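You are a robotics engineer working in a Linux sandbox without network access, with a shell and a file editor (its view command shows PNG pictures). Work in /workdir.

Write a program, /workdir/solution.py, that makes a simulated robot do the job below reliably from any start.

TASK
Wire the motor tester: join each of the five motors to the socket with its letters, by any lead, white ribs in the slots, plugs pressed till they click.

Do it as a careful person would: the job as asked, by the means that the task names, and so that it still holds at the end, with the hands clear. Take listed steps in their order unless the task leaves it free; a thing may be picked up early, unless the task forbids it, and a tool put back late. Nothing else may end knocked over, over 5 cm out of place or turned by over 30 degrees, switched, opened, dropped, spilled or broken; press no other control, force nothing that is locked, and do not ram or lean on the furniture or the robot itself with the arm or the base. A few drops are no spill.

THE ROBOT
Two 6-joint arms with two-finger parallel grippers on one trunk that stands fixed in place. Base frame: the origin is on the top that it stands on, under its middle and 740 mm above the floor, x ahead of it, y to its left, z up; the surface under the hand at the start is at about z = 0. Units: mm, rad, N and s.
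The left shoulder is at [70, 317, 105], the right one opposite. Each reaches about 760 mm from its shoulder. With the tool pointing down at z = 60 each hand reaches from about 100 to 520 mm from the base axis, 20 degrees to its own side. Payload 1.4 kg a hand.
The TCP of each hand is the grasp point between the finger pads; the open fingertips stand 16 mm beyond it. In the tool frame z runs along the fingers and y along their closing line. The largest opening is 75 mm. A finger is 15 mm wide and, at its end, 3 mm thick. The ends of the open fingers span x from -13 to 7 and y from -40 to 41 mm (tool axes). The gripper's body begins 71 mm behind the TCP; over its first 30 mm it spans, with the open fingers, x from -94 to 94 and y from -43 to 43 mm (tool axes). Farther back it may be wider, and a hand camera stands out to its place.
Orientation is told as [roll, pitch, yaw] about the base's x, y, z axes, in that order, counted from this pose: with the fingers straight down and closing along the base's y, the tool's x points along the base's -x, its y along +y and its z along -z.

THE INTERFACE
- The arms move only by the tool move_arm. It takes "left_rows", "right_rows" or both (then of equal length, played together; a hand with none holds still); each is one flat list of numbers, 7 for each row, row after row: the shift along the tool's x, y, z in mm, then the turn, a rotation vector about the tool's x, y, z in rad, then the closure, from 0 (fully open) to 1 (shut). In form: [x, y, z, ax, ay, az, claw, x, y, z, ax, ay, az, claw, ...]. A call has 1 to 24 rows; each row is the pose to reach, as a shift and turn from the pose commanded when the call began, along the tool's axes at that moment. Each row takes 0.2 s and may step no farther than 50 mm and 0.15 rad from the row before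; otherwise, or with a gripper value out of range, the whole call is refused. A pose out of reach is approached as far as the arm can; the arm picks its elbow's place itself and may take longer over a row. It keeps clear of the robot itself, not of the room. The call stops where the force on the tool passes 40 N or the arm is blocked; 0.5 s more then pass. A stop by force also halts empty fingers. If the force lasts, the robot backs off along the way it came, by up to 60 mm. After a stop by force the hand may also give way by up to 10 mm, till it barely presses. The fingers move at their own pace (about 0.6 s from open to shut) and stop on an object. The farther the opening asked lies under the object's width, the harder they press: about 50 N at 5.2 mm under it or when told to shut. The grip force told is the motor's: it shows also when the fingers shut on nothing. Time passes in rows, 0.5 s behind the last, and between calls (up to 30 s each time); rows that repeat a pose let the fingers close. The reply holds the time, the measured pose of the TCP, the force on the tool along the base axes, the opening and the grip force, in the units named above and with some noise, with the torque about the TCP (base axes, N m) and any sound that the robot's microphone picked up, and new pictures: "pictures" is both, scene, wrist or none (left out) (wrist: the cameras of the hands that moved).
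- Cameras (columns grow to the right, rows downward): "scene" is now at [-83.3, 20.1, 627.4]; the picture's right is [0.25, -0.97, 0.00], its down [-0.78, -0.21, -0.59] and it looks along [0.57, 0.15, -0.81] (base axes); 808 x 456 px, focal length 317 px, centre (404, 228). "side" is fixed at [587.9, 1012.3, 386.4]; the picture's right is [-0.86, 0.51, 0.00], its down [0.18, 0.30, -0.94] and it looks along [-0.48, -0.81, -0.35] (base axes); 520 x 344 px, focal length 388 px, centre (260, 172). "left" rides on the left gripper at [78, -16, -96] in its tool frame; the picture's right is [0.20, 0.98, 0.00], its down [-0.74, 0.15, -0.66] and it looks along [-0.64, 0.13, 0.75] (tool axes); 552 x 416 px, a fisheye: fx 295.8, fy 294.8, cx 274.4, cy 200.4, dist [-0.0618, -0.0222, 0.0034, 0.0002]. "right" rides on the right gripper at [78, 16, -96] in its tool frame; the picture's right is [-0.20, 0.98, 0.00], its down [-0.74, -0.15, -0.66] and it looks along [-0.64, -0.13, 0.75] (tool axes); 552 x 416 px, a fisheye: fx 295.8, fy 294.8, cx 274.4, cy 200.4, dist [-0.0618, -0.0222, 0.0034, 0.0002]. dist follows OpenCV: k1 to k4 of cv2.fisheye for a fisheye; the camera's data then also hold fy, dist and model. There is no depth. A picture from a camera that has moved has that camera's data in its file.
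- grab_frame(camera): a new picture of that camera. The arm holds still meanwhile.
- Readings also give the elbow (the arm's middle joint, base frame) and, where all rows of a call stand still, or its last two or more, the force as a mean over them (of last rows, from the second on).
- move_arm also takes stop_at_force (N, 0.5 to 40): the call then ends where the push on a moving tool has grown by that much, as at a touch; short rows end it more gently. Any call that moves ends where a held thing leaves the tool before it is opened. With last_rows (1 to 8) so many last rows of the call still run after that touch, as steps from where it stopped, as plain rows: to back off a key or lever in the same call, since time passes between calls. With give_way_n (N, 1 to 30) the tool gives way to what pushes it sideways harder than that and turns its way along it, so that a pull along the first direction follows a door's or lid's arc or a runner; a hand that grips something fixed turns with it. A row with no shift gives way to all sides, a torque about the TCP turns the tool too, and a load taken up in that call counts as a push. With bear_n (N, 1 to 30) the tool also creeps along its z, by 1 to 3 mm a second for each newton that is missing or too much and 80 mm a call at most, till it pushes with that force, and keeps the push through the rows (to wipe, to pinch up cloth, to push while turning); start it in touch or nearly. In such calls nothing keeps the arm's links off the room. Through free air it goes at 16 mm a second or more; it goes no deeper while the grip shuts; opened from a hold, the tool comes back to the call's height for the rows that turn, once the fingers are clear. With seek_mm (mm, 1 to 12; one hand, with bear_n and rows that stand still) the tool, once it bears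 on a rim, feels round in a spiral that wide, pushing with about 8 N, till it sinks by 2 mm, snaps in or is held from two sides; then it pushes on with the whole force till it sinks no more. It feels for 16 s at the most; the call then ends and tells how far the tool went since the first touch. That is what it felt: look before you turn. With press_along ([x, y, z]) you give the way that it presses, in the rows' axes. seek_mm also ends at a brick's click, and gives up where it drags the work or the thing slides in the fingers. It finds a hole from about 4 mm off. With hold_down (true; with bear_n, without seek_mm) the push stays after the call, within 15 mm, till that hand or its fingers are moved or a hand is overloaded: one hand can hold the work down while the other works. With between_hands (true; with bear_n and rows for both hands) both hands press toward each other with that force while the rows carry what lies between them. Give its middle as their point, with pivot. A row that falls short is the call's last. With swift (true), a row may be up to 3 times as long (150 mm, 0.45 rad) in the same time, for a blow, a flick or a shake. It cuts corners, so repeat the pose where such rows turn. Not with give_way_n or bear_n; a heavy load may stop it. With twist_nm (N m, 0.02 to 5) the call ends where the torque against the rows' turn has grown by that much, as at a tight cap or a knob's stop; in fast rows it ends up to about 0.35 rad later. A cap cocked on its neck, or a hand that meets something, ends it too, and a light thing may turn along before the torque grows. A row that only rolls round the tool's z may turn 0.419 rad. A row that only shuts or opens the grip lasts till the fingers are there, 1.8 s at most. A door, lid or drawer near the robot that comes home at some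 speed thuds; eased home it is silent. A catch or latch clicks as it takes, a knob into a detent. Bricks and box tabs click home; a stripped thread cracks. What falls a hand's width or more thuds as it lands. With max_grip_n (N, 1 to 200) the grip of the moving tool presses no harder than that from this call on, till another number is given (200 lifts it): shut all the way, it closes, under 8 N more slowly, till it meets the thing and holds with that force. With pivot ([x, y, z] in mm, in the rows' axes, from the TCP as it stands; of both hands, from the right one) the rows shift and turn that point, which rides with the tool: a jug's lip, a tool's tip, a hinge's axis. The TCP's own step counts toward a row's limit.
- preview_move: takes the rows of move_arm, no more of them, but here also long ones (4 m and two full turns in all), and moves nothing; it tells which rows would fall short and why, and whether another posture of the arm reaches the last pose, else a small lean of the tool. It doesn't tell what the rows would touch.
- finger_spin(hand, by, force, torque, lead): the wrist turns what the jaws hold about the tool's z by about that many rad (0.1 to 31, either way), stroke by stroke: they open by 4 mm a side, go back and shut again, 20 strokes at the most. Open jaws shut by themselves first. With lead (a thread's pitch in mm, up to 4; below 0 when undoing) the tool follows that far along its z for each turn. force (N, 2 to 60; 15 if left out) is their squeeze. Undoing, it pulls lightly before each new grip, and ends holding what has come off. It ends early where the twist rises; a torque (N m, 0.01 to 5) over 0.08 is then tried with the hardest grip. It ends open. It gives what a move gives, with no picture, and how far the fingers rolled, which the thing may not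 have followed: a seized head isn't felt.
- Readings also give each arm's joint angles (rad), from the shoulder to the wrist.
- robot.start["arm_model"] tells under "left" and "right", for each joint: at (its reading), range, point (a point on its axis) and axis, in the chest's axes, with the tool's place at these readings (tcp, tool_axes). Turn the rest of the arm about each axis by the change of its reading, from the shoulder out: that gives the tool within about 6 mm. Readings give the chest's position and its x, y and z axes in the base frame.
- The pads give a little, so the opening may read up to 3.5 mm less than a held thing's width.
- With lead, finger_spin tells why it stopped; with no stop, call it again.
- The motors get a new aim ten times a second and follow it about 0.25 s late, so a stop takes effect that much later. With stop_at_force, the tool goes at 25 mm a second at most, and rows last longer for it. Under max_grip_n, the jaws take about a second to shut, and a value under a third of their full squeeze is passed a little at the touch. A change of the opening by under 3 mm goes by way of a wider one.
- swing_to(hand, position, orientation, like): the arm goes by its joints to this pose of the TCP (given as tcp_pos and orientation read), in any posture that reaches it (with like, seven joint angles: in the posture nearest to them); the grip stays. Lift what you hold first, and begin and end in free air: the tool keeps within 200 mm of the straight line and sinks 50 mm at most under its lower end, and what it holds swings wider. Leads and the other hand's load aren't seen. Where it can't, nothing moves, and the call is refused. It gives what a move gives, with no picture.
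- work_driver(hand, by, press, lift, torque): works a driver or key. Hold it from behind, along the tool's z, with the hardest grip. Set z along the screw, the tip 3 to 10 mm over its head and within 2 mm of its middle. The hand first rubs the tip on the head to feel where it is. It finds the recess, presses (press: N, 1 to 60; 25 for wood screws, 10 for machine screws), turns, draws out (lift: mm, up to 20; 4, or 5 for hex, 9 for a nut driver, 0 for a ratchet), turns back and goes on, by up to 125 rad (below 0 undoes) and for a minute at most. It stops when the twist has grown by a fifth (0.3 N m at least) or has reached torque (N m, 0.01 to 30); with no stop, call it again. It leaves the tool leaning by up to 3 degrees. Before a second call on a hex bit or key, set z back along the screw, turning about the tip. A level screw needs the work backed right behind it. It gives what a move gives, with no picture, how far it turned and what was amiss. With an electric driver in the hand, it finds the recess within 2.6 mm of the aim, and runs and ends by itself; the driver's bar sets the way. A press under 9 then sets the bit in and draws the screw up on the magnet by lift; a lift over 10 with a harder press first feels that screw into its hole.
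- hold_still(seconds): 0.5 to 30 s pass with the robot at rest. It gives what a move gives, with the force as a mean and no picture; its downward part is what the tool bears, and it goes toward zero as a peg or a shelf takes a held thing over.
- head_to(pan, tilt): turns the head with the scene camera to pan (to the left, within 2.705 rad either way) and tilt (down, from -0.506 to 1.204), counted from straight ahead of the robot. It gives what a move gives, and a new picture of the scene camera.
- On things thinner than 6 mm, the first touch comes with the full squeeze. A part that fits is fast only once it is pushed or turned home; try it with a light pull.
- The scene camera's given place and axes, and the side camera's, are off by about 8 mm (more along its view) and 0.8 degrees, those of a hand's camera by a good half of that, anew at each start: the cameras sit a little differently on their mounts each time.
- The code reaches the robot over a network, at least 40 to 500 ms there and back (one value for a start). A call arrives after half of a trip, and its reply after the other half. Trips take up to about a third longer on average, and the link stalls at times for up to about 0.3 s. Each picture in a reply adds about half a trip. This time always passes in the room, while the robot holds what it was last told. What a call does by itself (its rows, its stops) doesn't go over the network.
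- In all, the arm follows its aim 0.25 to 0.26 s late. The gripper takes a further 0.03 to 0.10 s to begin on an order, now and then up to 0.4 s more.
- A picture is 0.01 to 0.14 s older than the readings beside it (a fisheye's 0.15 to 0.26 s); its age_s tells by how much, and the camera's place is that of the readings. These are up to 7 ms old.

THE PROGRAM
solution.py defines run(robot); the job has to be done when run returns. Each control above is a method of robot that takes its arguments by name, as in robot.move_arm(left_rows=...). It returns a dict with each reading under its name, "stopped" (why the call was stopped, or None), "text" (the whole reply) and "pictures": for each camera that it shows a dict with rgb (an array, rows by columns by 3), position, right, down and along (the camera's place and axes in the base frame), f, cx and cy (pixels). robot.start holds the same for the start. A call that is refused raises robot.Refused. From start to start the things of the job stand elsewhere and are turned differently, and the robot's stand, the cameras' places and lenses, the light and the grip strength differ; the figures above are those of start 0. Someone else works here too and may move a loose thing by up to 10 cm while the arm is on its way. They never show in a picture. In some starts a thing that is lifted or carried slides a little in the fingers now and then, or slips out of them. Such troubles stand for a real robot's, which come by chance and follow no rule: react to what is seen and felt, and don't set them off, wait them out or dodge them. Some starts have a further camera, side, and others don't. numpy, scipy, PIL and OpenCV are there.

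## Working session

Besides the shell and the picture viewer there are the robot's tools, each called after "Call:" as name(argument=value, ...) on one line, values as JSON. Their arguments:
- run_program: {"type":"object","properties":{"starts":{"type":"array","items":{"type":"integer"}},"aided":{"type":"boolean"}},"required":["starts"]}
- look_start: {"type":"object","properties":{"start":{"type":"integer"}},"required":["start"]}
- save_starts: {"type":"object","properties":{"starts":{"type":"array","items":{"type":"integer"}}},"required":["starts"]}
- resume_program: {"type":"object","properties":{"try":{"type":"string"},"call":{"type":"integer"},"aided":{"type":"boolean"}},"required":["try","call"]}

Start 0 reads:
clock: 0.0
left_tcp_pos: [161.0, 542.0, 125.3]
left_orientation: [0.012, 0.003, 0.004]
left_contact_force: [-0.9, -0.2, 0.3]
left_torque: [-0.01, 0.01, 0.02]
left_grip_width: 75.0
left_finger_force: 0.1
left_joint angles: [-1.026, 0.03, 0.0, 1.794, 1.307, 1.581, -1.023]
left_elbow: [75.2, 323.9, 368.9]
right_tcp_pos: [397.1, -295.6, 128.3]
right_orientation: [0.007, 0.019, -0.002]
right_contact_force: [0.3, -0.2, -0.6]
right_torque: [0.05, 0.02, 0.0]
right_grip_width: 75.0
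right_finger_force: 0.0
right_joint angles: [0.009, 0.449, 0.0, 1.264, 1.449, 1.564, 0.009]
right_elbow: [195.0, -299.1, 342.9]
chest position: [-0.0, 0.0, 105.0]
chest axes: [[1.0, 0.0, 0.0], [0.0, 1.0, 0.0], [0.0, 0.0, 1.0]]
head pan, tilt: [0.257, 0.942]
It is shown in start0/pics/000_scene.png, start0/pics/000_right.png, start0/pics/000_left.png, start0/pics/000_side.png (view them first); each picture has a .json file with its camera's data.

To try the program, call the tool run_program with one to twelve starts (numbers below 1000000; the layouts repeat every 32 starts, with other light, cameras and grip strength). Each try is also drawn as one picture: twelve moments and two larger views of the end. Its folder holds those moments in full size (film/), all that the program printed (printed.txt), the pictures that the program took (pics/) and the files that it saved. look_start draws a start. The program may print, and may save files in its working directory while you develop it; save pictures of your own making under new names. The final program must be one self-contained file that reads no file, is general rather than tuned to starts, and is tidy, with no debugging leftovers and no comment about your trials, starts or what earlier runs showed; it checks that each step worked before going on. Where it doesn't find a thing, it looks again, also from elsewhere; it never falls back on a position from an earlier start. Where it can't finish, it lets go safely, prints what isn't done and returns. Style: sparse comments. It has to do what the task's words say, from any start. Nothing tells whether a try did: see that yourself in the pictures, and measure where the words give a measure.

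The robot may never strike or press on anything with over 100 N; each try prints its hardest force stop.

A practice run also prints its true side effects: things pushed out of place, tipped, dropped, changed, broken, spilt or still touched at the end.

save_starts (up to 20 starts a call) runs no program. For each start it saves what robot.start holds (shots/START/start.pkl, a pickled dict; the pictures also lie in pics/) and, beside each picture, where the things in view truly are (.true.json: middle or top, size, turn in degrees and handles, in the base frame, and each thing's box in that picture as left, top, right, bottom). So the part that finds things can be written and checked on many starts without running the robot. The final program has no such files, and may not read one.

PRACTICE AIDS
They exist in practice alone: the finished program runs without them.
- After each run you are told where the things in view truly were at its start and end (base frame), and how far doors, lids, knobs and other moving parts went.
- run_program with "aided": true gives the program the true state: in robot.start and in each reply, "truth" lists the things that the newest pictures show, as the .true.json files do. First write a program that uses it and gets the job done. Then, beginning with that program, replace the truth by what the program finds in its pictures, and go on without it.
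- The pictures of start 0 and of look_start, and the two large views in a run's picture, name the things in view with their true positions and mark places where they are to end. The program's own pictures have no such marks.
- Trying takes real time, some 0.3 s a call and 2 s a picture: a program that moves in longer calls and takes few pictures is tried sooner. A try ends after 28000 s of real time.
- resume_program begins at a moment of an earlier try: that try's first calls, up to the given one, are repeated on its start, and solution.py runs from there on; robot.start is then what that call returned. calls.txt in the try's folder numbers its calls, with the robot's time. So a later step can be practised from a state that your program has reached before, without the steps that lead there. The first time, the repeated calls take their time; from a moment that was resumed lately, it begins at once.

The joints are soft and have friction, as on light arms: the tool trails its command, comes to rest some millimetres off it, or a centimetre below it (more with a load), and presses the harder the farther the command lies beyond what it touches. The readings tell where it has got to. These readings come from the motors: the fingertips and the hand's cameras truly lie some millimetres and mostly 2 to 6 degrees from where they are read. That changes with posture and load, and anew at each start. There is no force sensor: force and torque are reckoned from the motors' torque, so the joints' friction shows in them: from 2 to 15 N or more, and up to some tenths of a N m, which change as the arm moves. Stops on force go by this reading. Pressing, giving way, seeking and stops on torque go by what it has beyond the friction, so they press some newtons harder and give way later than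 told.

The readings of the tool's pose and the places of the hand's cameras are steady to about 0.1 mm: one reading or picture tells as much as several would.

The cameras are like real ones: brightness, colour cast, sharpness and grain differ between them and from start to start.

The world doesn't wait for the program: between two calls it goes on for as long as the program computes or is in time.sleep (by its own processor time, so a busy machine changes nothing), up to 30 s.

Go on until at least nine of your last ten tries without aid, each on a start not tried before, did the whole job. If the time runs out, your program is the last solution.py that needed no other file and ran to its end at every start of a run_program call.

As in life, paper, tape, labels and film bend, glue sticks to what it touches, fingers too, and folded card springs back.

```bash
cd /workdir; ls -laR . | head -50; nproc; free -g; python3 -V; python3 -c "import cv2, scipy, numpy; print(cv2.__version__, scipy.__version__, numpy.__version__)"; for f in start0/pics/*.json; do echo $f; cat $f; echo; done
```

```text
.:
total 16
drwxr-xr-x  4 agent agent 4096 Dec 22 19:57 .
drwxr-xr-x 22 root  root  4096 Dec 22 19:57 ..
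drwxr-xr-x  2 agent agent 4096 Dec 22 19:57 pics
drwxr-xr-x  3 agent agent 4096 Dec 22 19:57 start0

./pics:
total 8
drwxr-xr-x 2 agent agent 4096 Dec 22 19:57 .
drwxr-xr-x 4 agent agent 4096 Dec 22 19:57 ..

./start0:
total 12
drwxr-xr-x 3 agent agent 4096 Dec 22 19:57 .
drwxr-xr-x 4 agent agent 4096 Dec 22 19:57 ..
drwxr-xr-x 2 agent agent 4096 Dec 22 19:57 pics

./start0/pics:
total 1584
drwxr-xr-x 2 agent agent   4096 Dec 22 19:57 .
drwxr-xr-x 3 agent agent   4096 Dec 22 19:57 ..
-rw-r--r-- 1 agent agent    271 Jan  1  1970 000_left.json
-rw-r--r-- 1 agent agent 330077 Jan  1  1970 000_left.png
-rw-r--r-- 1 agent agent    271 Jan  1  1970 000_right.json
-rw-r--r-- 1 agent agent 291131 Jan  1  1970 000_right.png
-rw-r--r-- 1 agent agent    193 Jan  1  1970 000_scene.json
-rw-r--r-- 1 agent agent 639603 Jan  1  1970 000_scene.png
-rw-r--r-- 1 agent agent    194 Jan  1  1970 000_side.json
-rw-r--r-- 1 agent agent 324053 Jan  1  1970 000_side.png
2
               total        used        free      shared  buff/cache   available
Mem:               3           0           3           0           0           3
Swap:              0           0           0
Python 3.13.15
4.12.0 1.16.1 2.3.5
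start0/pics/000_left.json
{"position": [84.1, 523.8, 221.7], "right": [-0.2065, 0.9784, 0.0122], "down": [0.7399, 0.1479, 0.6562], "along": [0.6403, 0.1445, -0.7545], "f": 295.8, "cx": 274.4, "cy": 200.4, "fy": 294.8, "dist": [-0.0618, -0.0222, 0.0034, 0.0002], "model": "fisheye", "age_s": 0.241}
start0/pics/000_right.json
{"position": [321.1, -278.9, 226.0], "right": [0.2041, 0.979, 0.0029], "down": [0.75, -0.1582, 0.6422], "along": [0.6292, -0.1289, -0.7665], "f": 295.8, "cx": 274.4, "cy": 200.4, "fy": 294.8, "dist": [-0.0618, -0.0222, 0.0034, 0.0002], "model": "fisheye", "age_s": 0.189}
start0/pics/000_scene.json
{"position": [-83.3, 20.1, 627.4], "right": [0.2536, -0.9673, 0.0], "down": [-0.7824, -0.2051, -0.588], "along": [0.5688, 0.1491, -0.8089], "f": 317.0, "cx": 404.0, "cy": 228.0, "age_s": 0.045}
start0/pics/000_side.json
{"position": [587.9, 1012.3, 386.4], "right": [-0.861, 0.5086, 0.0], "down": [0.1775, 0.3005, -0.9371], "along": [-0.4766, -0.8069, -0.349], "f": 388.4, "cx": 260.0, "cy": 172.0, "age_s": 0.035}
```

View /workdir/start0/pics/000_scene.png

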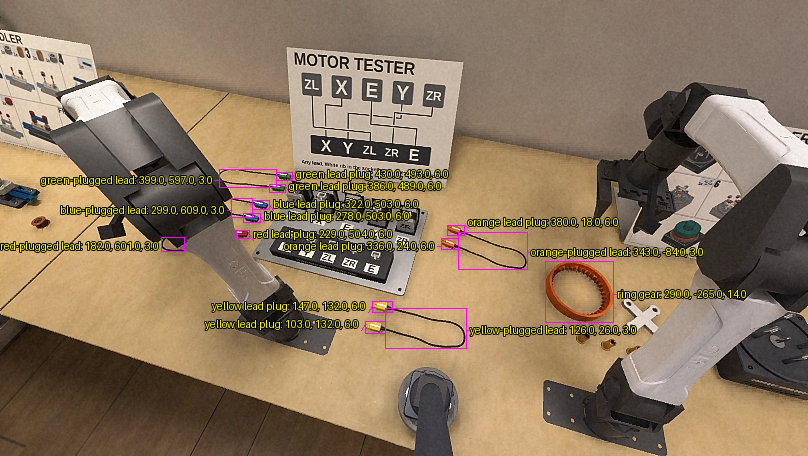

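View /workdir/start0/pics/000_right.png

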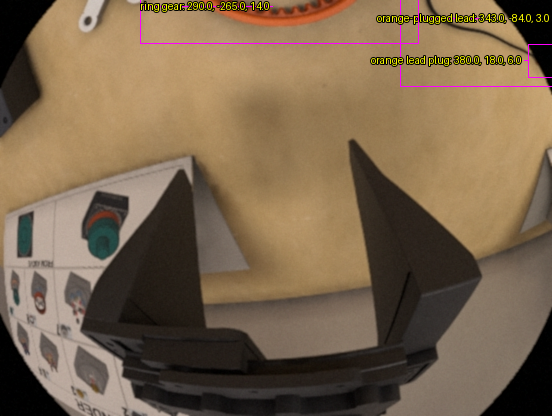

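View /workdir/start0/pics/000_left.png

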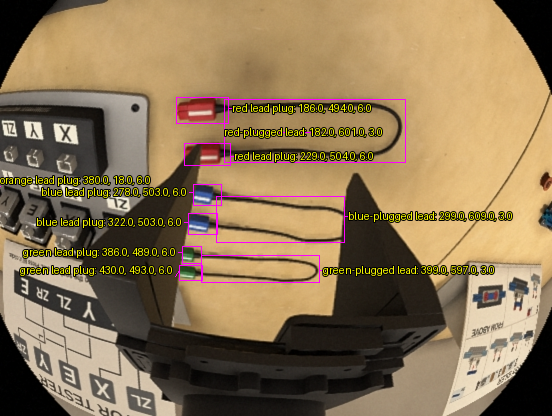

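View /workdir/start0/pics/000_side.png

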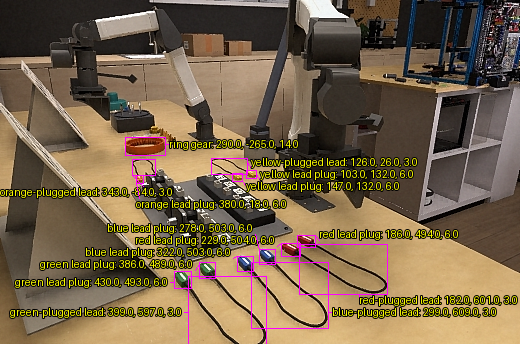

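Call:
save_starts(starts=[0,1,2,3,4,5,6,7,8,9,10,11,12,13,14,15])

```text
shots/0: start.pkl, pics/000_scene.true.json, pics/000_right.true.json, pics/000_left.true.json, pics/000_side.true.json
shots/1: start.pkl, pics/000_scene.true.json, pics/000_right.true.json, pics/000_left.true.json, pics/000_side.true.json
shots/2: start.pkl, pics/000_scene.true.json, pics/000_right.true.json, pics/000_left.true.json, pics/000_side.true.json
shots/3: start.pkl, pics/000_scene.true.json, pics/000_right.true.json, pics/000_left.true.json, pics/000_side.true.json
shots/4: start.pkl, pics/000_scene.true.json, pics/000_right.true.json, pics/000_left.true.json, pics/000_side.true.json
shots/5: start.pkl, pics/000_scene.true.json, pics/000_right.true.json, pics/000_left.true.json, pics/000_side.true.json
shots/6: start.pkl, pics/000_scene.true.json, pics/000_right.true.json, pics/000_left.true.json, pics/000_side.true.json
shots/7: start.pkl, pics/000_scene.true.json, pics/000_right.true.json, pics/000_left.true.json, pics/000_side.true.json
shots/8: start.pkl, pics/000_scene.true.json, pics/000_right.true.json, pics/000_left.true.json, pics/000_side.true.json
shots/9: start.pkl, pics/000_scene.true.json, pics/000_right.true.json, pics/000_left.true.json, pics/000_side.true.json
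shots/10: start.pkl, pics/000_scene.true.json, pics/000_right.true.json, pics/000_left.true.json, pics/000_side.true.json
shots/11: start.pkl, pics/000_scene.true.json, pics/000_right.true.json, pics/000_left.true.json, pics/000_side.true.json
shots/12: start.pkl, pics/000_scene.true.json, pics/000_right.true.json, pics/000_left.true.json, pics/000_side.true.json
shots/13: start.pkl, pics/000_scene.true.json, pics/000_right.true.json, pics/000_left.true.json, pics/000_side.true.json
shots/14: start.pkl, pics/000_scene.true.json, pics/000_right.true.json, pics/000_left.true.json, pics/000_side.true.json
shots/15: start.pkl, pics/000_scene.true.json, pics/000_right.true.json, pics/000_left.true.json, pics/000_side.true.json
```

Call:
look_start(start=1)

```text
clock: 0.0
left_tcp_pos: [397.0, 295.3, 108.5]
left_orientation: [-0.007, 0.007, 0.0]
left_contact_force: [0.0, 0.4, -0.4]
left_torque: [-0.05, 0.0, 0.02]
left_grip_width: 75.0
left_finger_force: 0.0
left_joint angles: [0.009, 0.431, 0.0, 1.365, 1.353, 1.564, 0.01]
left_elbow: [189.9, 299.1, 344.8]
right_tcp_pos: [396.6, -295.6, 124.4]
right_orientation: [0.007, 0.017, -0.003]
right_contact_force: [-0.4, 0.6, 0.3]
right_torque: [0.0, 0.04, 0.01]
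right_grip_width: 75.0
right_finger_force: 0.1
right_joint angles: [0.009, 0.445, 0.0, 1.285, 1.429, 1.564, 0.012]
right_elbow: [192.9, -299.1, 342.9]
chest position: [0.1, -0.1, 105.1]
chest axes: [[1.0, 0.0, 0.0], [0.0, 1.0, 0.0], [0.0, 0.0, 1.0]]
head pan, tilt: [0.339, 1.0]
pictures: runs/002_start1/pics/000_scene.png, runs/002_start1/pics/000_right.png, runs/002_start1/pics/000_left.png, runs/002_start1/pics/000_side.png
```

```bash
cd /workdir; ls -R shots/0 runs; cat shots/0/pics/000_scene.true.json; echo; python3 -c "
import pickle
d=pickle.load(open('shots/0/start.pkl','rb'))
for k,v in d.items():
    if k=='pictures':
        for c,p in v.items(): print(c,{a:(b.shape if hasattr(b,'shape') and b.ndim==3 else b) for a,b in p.items()})
    else: print(k,':',v)
"
```

```text
runs:
002_start1

runs/002_start1:
pics

runs/002_start1/pics:
000_left.json
000_left.png
000_right.json
000_right.png
000_scene.json
000_scene.png
000_side.json
000_side.png

shots/0:
pics
start.pkl

shots/0/pics:
000_left.json
000_left.png
000_left.true.json
000_right.json
000_right.png
000_right.true.json
000_scene.json
000_scene.png
000_scene.true.json
000_side.json
000_side.png
000_side.true.json
{"time_s": 0.0, "things": [{"name": "red-plugged lead", "centre": [182.0, 601.0, 3.0], "corners": [[181.0, 516.0, 6.0], [223.0, 526.0, 6.0], [183.0, 668.0, 2.0], [149.0, 660.0, 2.0]], "top_z": 6.0, "box": [161, 237, 184, 251]}, {"name": "red lead plug", "centre": [186.0, 494.0, 6.0], "size": [16.0, 12.0, 32.0], "yaw": 14.0, "tilt": 90, "foot_top_z": [0.0, 12.0]}, {"name": "red lead plug", "centre": [229.0, 504.0, 6.0], "size": [16.0, 12.0, 32.0], "yaw": 14.0, "tilt": 90, "foot_top_z": [0.0, 12.0], "box": [236, 230, 249, 238]}, {"name": "blue-plugged lead", "centre": [299.0, 609.0, 3.0], "corners":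 [[278.0, 526.0, 6.0], [322.0, 526.0, 6.0], [310.0, 679.0, 2.0], [284.0, 677.0, 2.0]], "top_z": 6.0, "box": [231, 198, 252, 217]}, {"name": "blue lead plug", "centre": [278.0, 503.0, 6.0], "size": [16.0, 12.0, 32.0], "yaw": 0.0, "tilt": 90, "foot_top_z": [0.0, 12.0], "box": [243, 213, 260, 222]}, {"name": "blue lead plug", "centre": [322.0, 503.0, 6.0], "size": [16.0, 12.0, 32.0], "yaw": 0.0, "tilt": 90, "foot_top_z": [0.0, 12.0], "box": [252, 200, 269, 209]}, {"name": "green-plugged lead", "centre": [399.0, 597.0, 3.0], "corners": [[384.0, 512.0, 6.0], [428.0, 515.0, 6.0], [409.0, 666.0, 2.0], [377.0, 664.0, 2.0]], "top_z": 6.0, "box": [219, 169, 276, 187]}, {"name": "green lead plug", "centre": [386.0, 489.0, 6.0], "size": [16.0, 12.0, 32.0], "yaw": 5.0, "tilt": 90, "foot_top_z": [0.0, 12.0], "box": [269, 184, 285, 192]}, {"name": "green lead plug", "centre": [430.0, 493.0, 6.0], "size": [16.0, 12.0, 32.0], "yaw": 5.0, "tilt": 90, "foot_top_z": [0.0, 12.0], "box": [276, 172, 292, 180]}, {"name": "yellow-plugged lead", "centre": [126.0, 26.0, 3.0], "corners": [[116.0, -45.0, 2.0], [147.0, -39.0, 2.0], [147.0, 110.0, 6.0], [103.0, 109.0, 6.0]], "top_z": 6.0, "box": [385, 308, 466, 348]}, {"name": "yellow lead plug", "centre": [103.0, 132.0, 6.0], "size": [16.0, 12.0, 32.0], "yaw": -179.0, "tilt": 90, "foot_top_z": [0.0, 12.0], "box": [365, 321, 385, 333]}, {"name": "yellow lead plug", "centre": [147.0, 132.0, 6.0], "size": [16.0, 12.0, 32.0], "yaw": -179.0, "tilt": 90, "foot_top_z": [0.0, 12.0], "box": [372, 301, 392, 312]}, {"name": "orange-plugged lead", "centre": [343.0, -84.0, 3.0], "corners": [[353.0, -152.0, 2.0], [377.0, -5.0, 6.0], [333.0, 2.0, 6.0], [322.0, -153.0, 2.0]], "top_z": 6.0, "box": [458, 232, 527, 269]}, {"name": "orange lead plug", "centre": [336.0,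 24.0, 6.0], "size": [16.0, 12.0, 32.0], "yaw": 172.0, "tilt": 90, "foot_top_z": [0.0, 12.0], "box": [441, 238, 458, 249]}, {"name": "orange lead plug", "centre": [380.0, 18.0, 6.0], "size": [16.0, 12.0, 32.0], "yaw": 172.0, "tilt": 90, "foot_top_z": [0.0, 12.0], "box": [447, 225, 464, 235]}, {"name": "ring gear", "centre": [290.0, -265.0, 14.0], "size": [128.0, 128.0, 27.0], "yaw": -90.0, "tilt": 0, "foot_top_z": [0.0, 27.0], "box": [545, 261, 613, 322]}]}
stopped : None
text : clock: 0.0
left_tcp_pos: [161.0, 542.0, 125.3]
left_orientation: [0.012, 0.003, 0.004]
left_contact_force: [-0.9, -0.2, 0.3]
left_torque: [-0.01, 0.01, 0.02]
left_grip_width: 75.0
left_finger_force: 0.1
left_joint angles: [-1.026, 0.03, 0.0, 1.794, 1.307, 1.581, -1.023]
left_elbow: [75.2, 323.9, 368.9]
right_tcp_pos: [397.1, -295.6, 128.3]
right_orientation: [0.007, 0.019, -0.002]
right_contact_force: [0.3, -0.2, -0.6]
right_torque: [0.05, 0.02, 0.0]
right_grip_width: 75.0
right_finger_force: 0.0
right_joint angles: [0.009, 0.449, 0.0, 1.264, 1.449, 1.564, 0.009]
right_elbow: [195.0, -299.1, 342.9]
chest position: [-0.0, 0.0, 105.0]
chest axes: [[1.0, 0.0, 0.0], [0.0, 1.0, 0.0], [0.0, 0.0, 1.0]]
head pan, tilt: [0.257, 0.942]
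clock : 0.0
left_tcp_pos : [161.0, 542.0, 125.3]
left_orientation : [0.012, 0.003, 0.004]
left_contact_force : [-0.9, -0.2, 0.3]
left_torque : [-0.01, 0.01, 0.02]
left_grip_width : 75.0
left_finger_force : 0.1
left_joint angles : [-1.026, 0.03, 0.0, 1.794, 1.307, 1.581, -1.023]
left_elbow : [75.2, 323.9, 368.9]
right_tcp_pos : [397.1, -295.6, 128.3]
right_orientation : [0.007, 0.019, -0.002]
right_contact_force : [0.3, -0.2, -0.6]
right_torque : [0.05, 0.02, 0.0]
right_grip_width : 75.0
right_finger_force : 0.0
right_joint angles : [0.009, 0.449, 0.0, 1.264, 1.449, 1.564, 0.009]
right_elbow : [195.0, -299.1, 342.9]
chest position : [-0.0, 0.0, 105.0]
chest axes : [[1.0, 0.0, 0.0], [0.0, 1.0, 0.0], [0.0, 0.0, 1.0]]
head pan, tilt : [0.257, 0.942]
scene {'position': array([-83.3,  20.1, 627.4]), 'right': array([ 0.2536, -0.9673,  0.    ]), 'down': array([-0.7824, -0.2051, -0.588 ]), 'along': array([ 0.5688,  0.1491, -0.8089]), 'f': 317.0, 'cx': 404.0, 'cy': 228.0, 'age_s': 0.045, 'rgb': (456, 808, 3)}
right {'position': array([ 321.1, -278.9,  226. ]), 'right': array([0.2041, 0.979 , 0.0029]), 'down': array([ 0.75  , -0.1582,  0.6422]), 'along': array([ 0.6292, -0.1289, -0.7665]), 'f': 295.8, 'cx': 274.4, 'cy': 200.4, 'fy': 294.8, 'dist': array([-0.0618, -0.0222,  0.0034,  0.0002]), 'model': 'fisheye', 'age_s': 0.189, 'rgb': (416, 552, 3)}
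left {'position': array([ 84.1, 523.8, 221.7]), 'right': array([-0.2065,  0.9784,  0.0122]), 'down': array([0.7399, 0.1479, 0.6562]), 'along': array([ 0.6403,  0.1445, -0.7545]), 'f': 295.8, 'cx': 274.4, 'cy': 200.4, 'fy': 294.8, 'dist': array([-0.0618, -0.0222,  0.0034,  0.0002]), 'model': 'fisheye', 'age_s': 0.241, 'rgb': (416, 552, 3)}
side {'position': array([ 587.9, 1012.3,  386.4]), 'right': array([-0.861 ,  0.5086,  0.    ]), 'down': array([ 0.1775,  0.3005, -0.9371]), 'along': array([-0.4766, -0.8069, -0.349 ]), 'f': 388.4, 'cx': 260.0, 'cy': 172.0, 'age_s': 0.035, 'rgb': (344, 520, 3)}
arm_model : {'left': {'at': [-1.02573, 0.03054, 0.0, 1.79437, 1.30778, 1.58074, -1.02206], 'range': [[-2.58309, 3.01942], [-1.53589, 2.05949], [0.0, 0.0], [0.03491, 3.05433], [-1.53589, 1.53589], [0.03491, 3.10669], [-2.05949, 2.05949]], 'point': [[60.0, 300.0, -40.9], [70.4, 317.1, 0.0], [70.4, 317.1, 0.0], [74.6, 324.0, 263.9], [205.4, 539.6, 260.4], [226.2, 574.0, 186.8], [205.5, 540.7, 151.1]], 'axis': [[0.0, 0.0, -1.0], [-0.8551, 0.5185, 0.0], [0.0, 0.0, 0.0], [-0.8551, 0.5185, 0.0], [-0.8551, 0.5185, 0.0], [0.5185, 0.855, 0.0089], [0.004, -0.0128, 0.9999]], 'slides': [False, False, False, False, False, False, False], 'tcp': [161.0, 542.2, 20.3], 'tool_axes': [[-1.0, -0.0037, 0.0039], [-0.0036, 0.9999, 0.0128], [-0.004, 0.0128, -0.9999]]}, 'right': {'at': [0.00803, 0.44942, 0.0, 1.26327, 1.44793, 1.56329, 0.00908], 'range': [[-2.58309, 3.01942], [-1.53589, 2.05949], [0.0, 0.0], [0.03491, 3.05433], [-1.53589, 1.53589], [0.03491, 3.10669], [-2.05949, 2.05949]], 'point': [[60.0, -300.0, -40.9], [80.0, -299.8, 0.0], [80.0, -299.8, 0.0], [194.7, -298.9, 237.8], [445.7, -296.9, 262.6], [483.8, -296.6, 187.8], [443.6, -296.7, 153.3]], 'axis': [[0.0, 0.0, 1.0], [-0.008, 1.0, 0.0], [0.0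, 0.0, 0.0], [-0.008, 1.0, 0.0], [-0.008, 1.0, 0.0], [-0.9998, -0.008, 0.0191], [-0.0191, 0.0074, -0.9998]], 'slides': [False, False, False, False, False, False, False], 'tcp': [397.1, -295.6, 23.2], 'tool_axes': [[-0.9998, 0.0011, 0.0191], [0.0012, 1.0, 0.0074], [-0.0191, 0.0074, -0.9998]]}}
```

View /workdir/runs/002_start1/pics/000_scene.png

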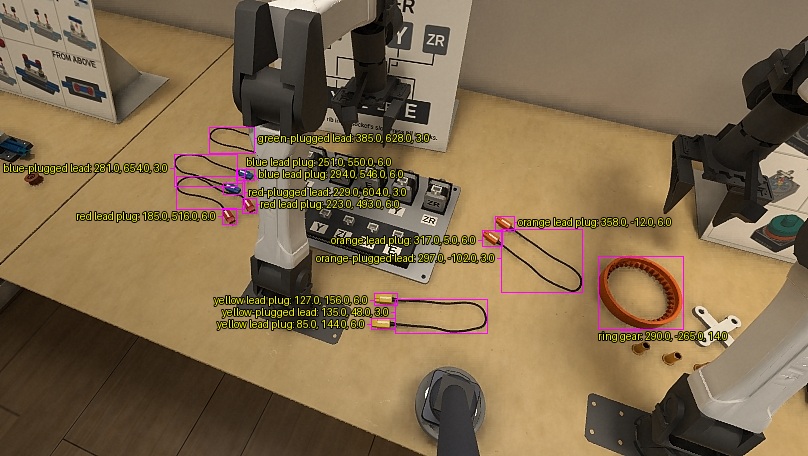

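```bash
cd /workdir; mkdir -p v; cat > util.py <<'E'
import cv2, numpy as np, json, pickle
def crop(path, box=None, s=3, out='v/a.png'):
    im=cv2.imread(path)
    if box: im=im[box[1]:box[3],box[0]:box[2]]
    im=cv2.resize(im,None,fx=s,fy=s,interpolation=cv2.INTER_CUBIC)
    cv2.imwrite(out,im)
def mosaic(ims,n,out):
    h=max(i.shape[0] for i in ims); w=max(i.shape[1] for i in ims)
    rows=(len(ims)+n-1)//n
    M=np.zeros((rows*h,n*w,3),np.uint8)
    for k,i in enumerate(ims):
        if i.ndim==2: i=cv2.cvtColor(i,cv2.COLOR_GRAY2BGR)
        M[k//n*h:k//n*h+i.shape[0],k%n*w:k%n*w+i.shape[1]]=i
    cv2.imwrite(out,M)
E
python3 -c "
from util import *
crop('shots/0/pics/000_scene.png',(200,30,540,360),4,'v/a.png')
crop('shots/0/pics/000_left.png',None,2.5,'v/b.png')
crop('shots/0/pics/000_side.png',(100,130,400,344),4,'v/c.png')
"
```

```text
(no output)
```

View /workdir/v/a.png

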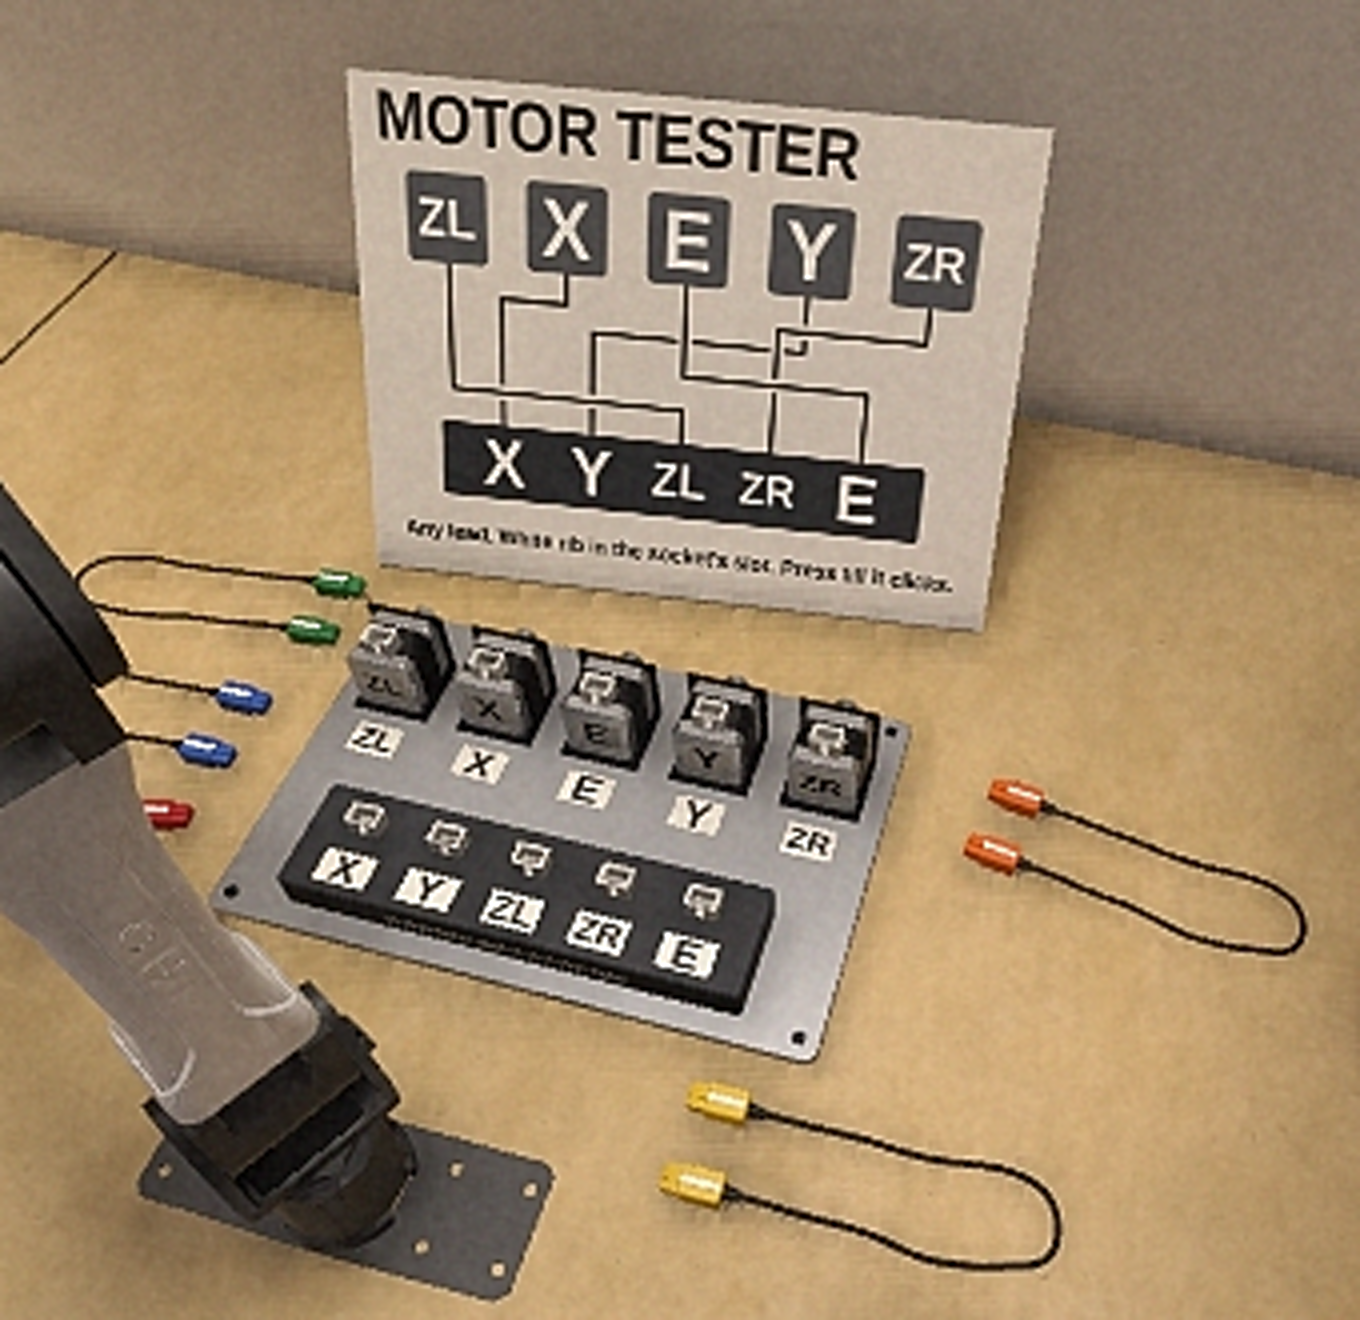

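View /workdir/v/b.png

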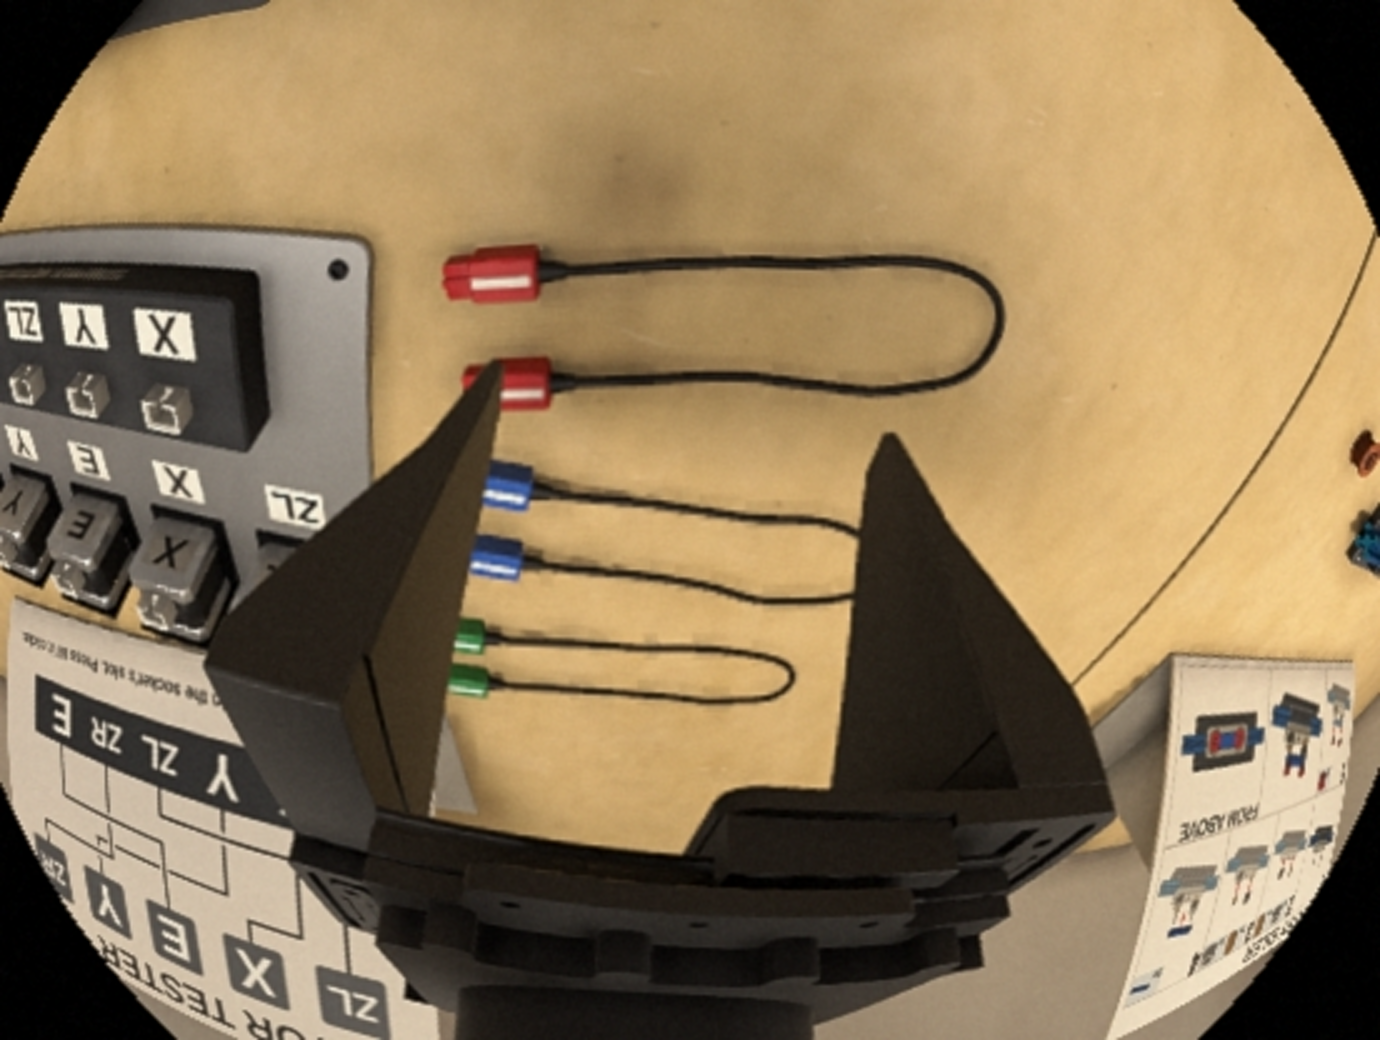

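View /workdir/v/c.png

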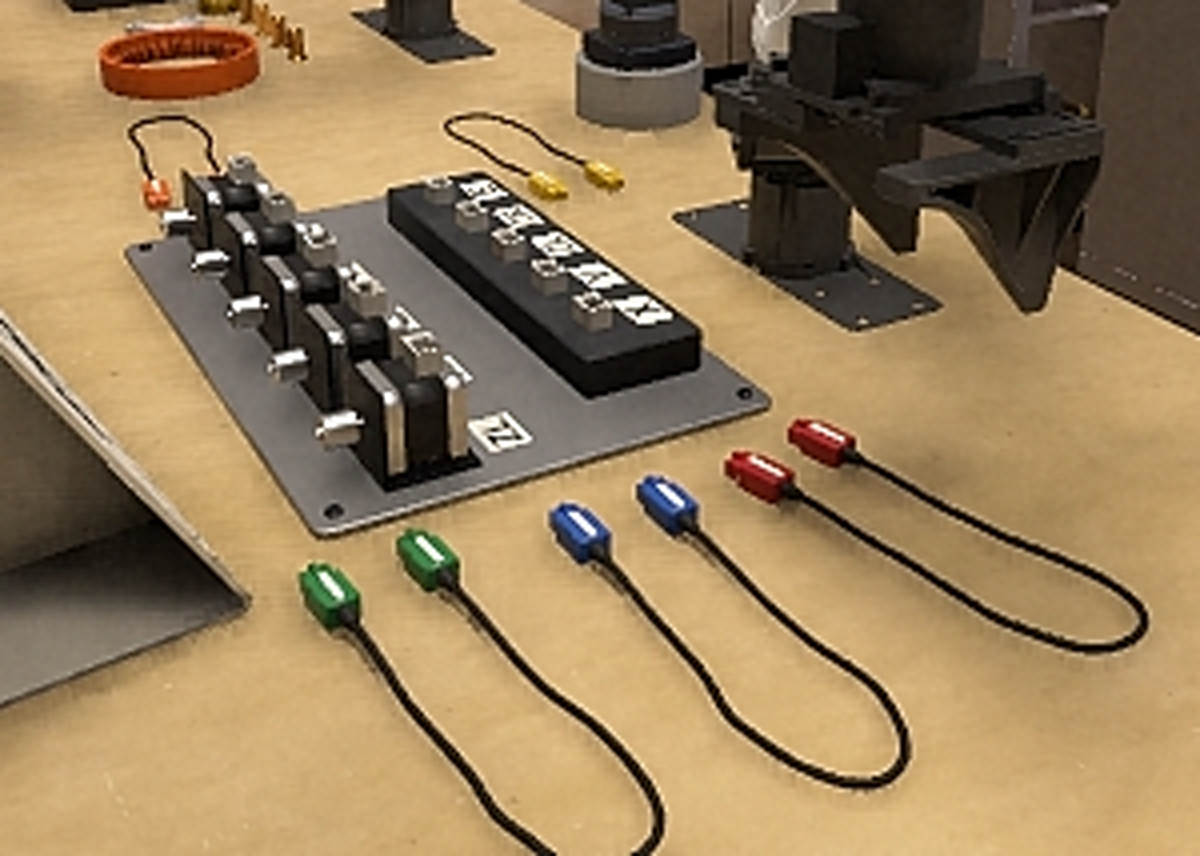

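Call:
save_starts(starts=[16,17,18,19,20,21,22,23,24,25,26,27,28,29,30,31])

```text
shots/16: start.pkl, pics/000_scene.true.json, pics/000_right.true.json, pics/000_left.true.json, pics/000_side.true.json
shots/17: start.pkl, pics/000_scene.true.json, pics/000_right.true.json, pics/000_left.true.json, pics/000_side.true.json
shots/18: start.pkl, pics/000_scene.true.json, pics/000_right.true.json, pics/000_left.true.json, pics/000_side.true.json
shots/19: start.pkl, pics/000_scene.true.json, pics/000_right.true.json, pics/000_left.true.json, pics/000_side.true.json
shots/20: start.pkl, pics/000_scene.true.json, pics/000_right.true.json, pics/000_left.true.json, pics/000_side.true.json
shots/21: start.pkl, pics/000_scene.true.json, pics/000_right.true.json, pics/000_left.true.json, pics/000_side.true.json
shots/22: start.pkl, pics/000_scene.true.json, pics/000_right.true.json, pics/000_left.true.json, pics/000_side.true.json
shots/23: start.pkl, pics/000_scene.true.json, pics/000_right.true.json, pics/000_left.true.json, pics/000_side.true.json
shots/24: start.pkl, pics/000_scene.true.json, pics/000_right.true.json, pics/000_left.true.json, pics/000_side.true.json
shots/25: start.pkl, pics/000_scene.true.json, pics/000_right.true.json, pics/000_left.true.json, pics/000_side.true.json
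shots/26: start.pkl, pics/000_scene.true.json, pics/000_right.true.json, pics/000_left.true.json, pics/000_side.true.json
shots/27: start.pkl, pics/000_scene.true.json, pics/000_right.true.json, pics/000_left.true.json, pics/000_side.true.json
shots/28: start.pkl, pics/000_scene.true.json, pics/000_right.true.json, pics/000_left.true.json, pics/000_side.true.json
shots/29: start.pkl, pics/000_scene.true.json, pics/000_right.true.json, pics/000_left.true.json, pics/000_side.true.json
shots/30: start.pkl, pics/000_scene.true.json, pics/000_right.true.json, pics/000_left.true.json, pics/000_side.true.json
shots/31: start.pkl, pics/000_scene.true.json, pics/000_right.true.json, pics/000_left.true.json, pics/000_side.true.json
```

```bash
cd /workdir; python3 -c "
from util import *
ims=[]
for s in range(16):
    im=cv2.imread(f'shots/{s}/pics/000_scene.png')[0:400,130:630].copy()
    cv2.putText(im,str(s),(5,25),0,0.8,(0,0,255),2)
    ims.append(im)
mosaic(ims,4,'v/a.png')
"
```

```text
(no output)
```

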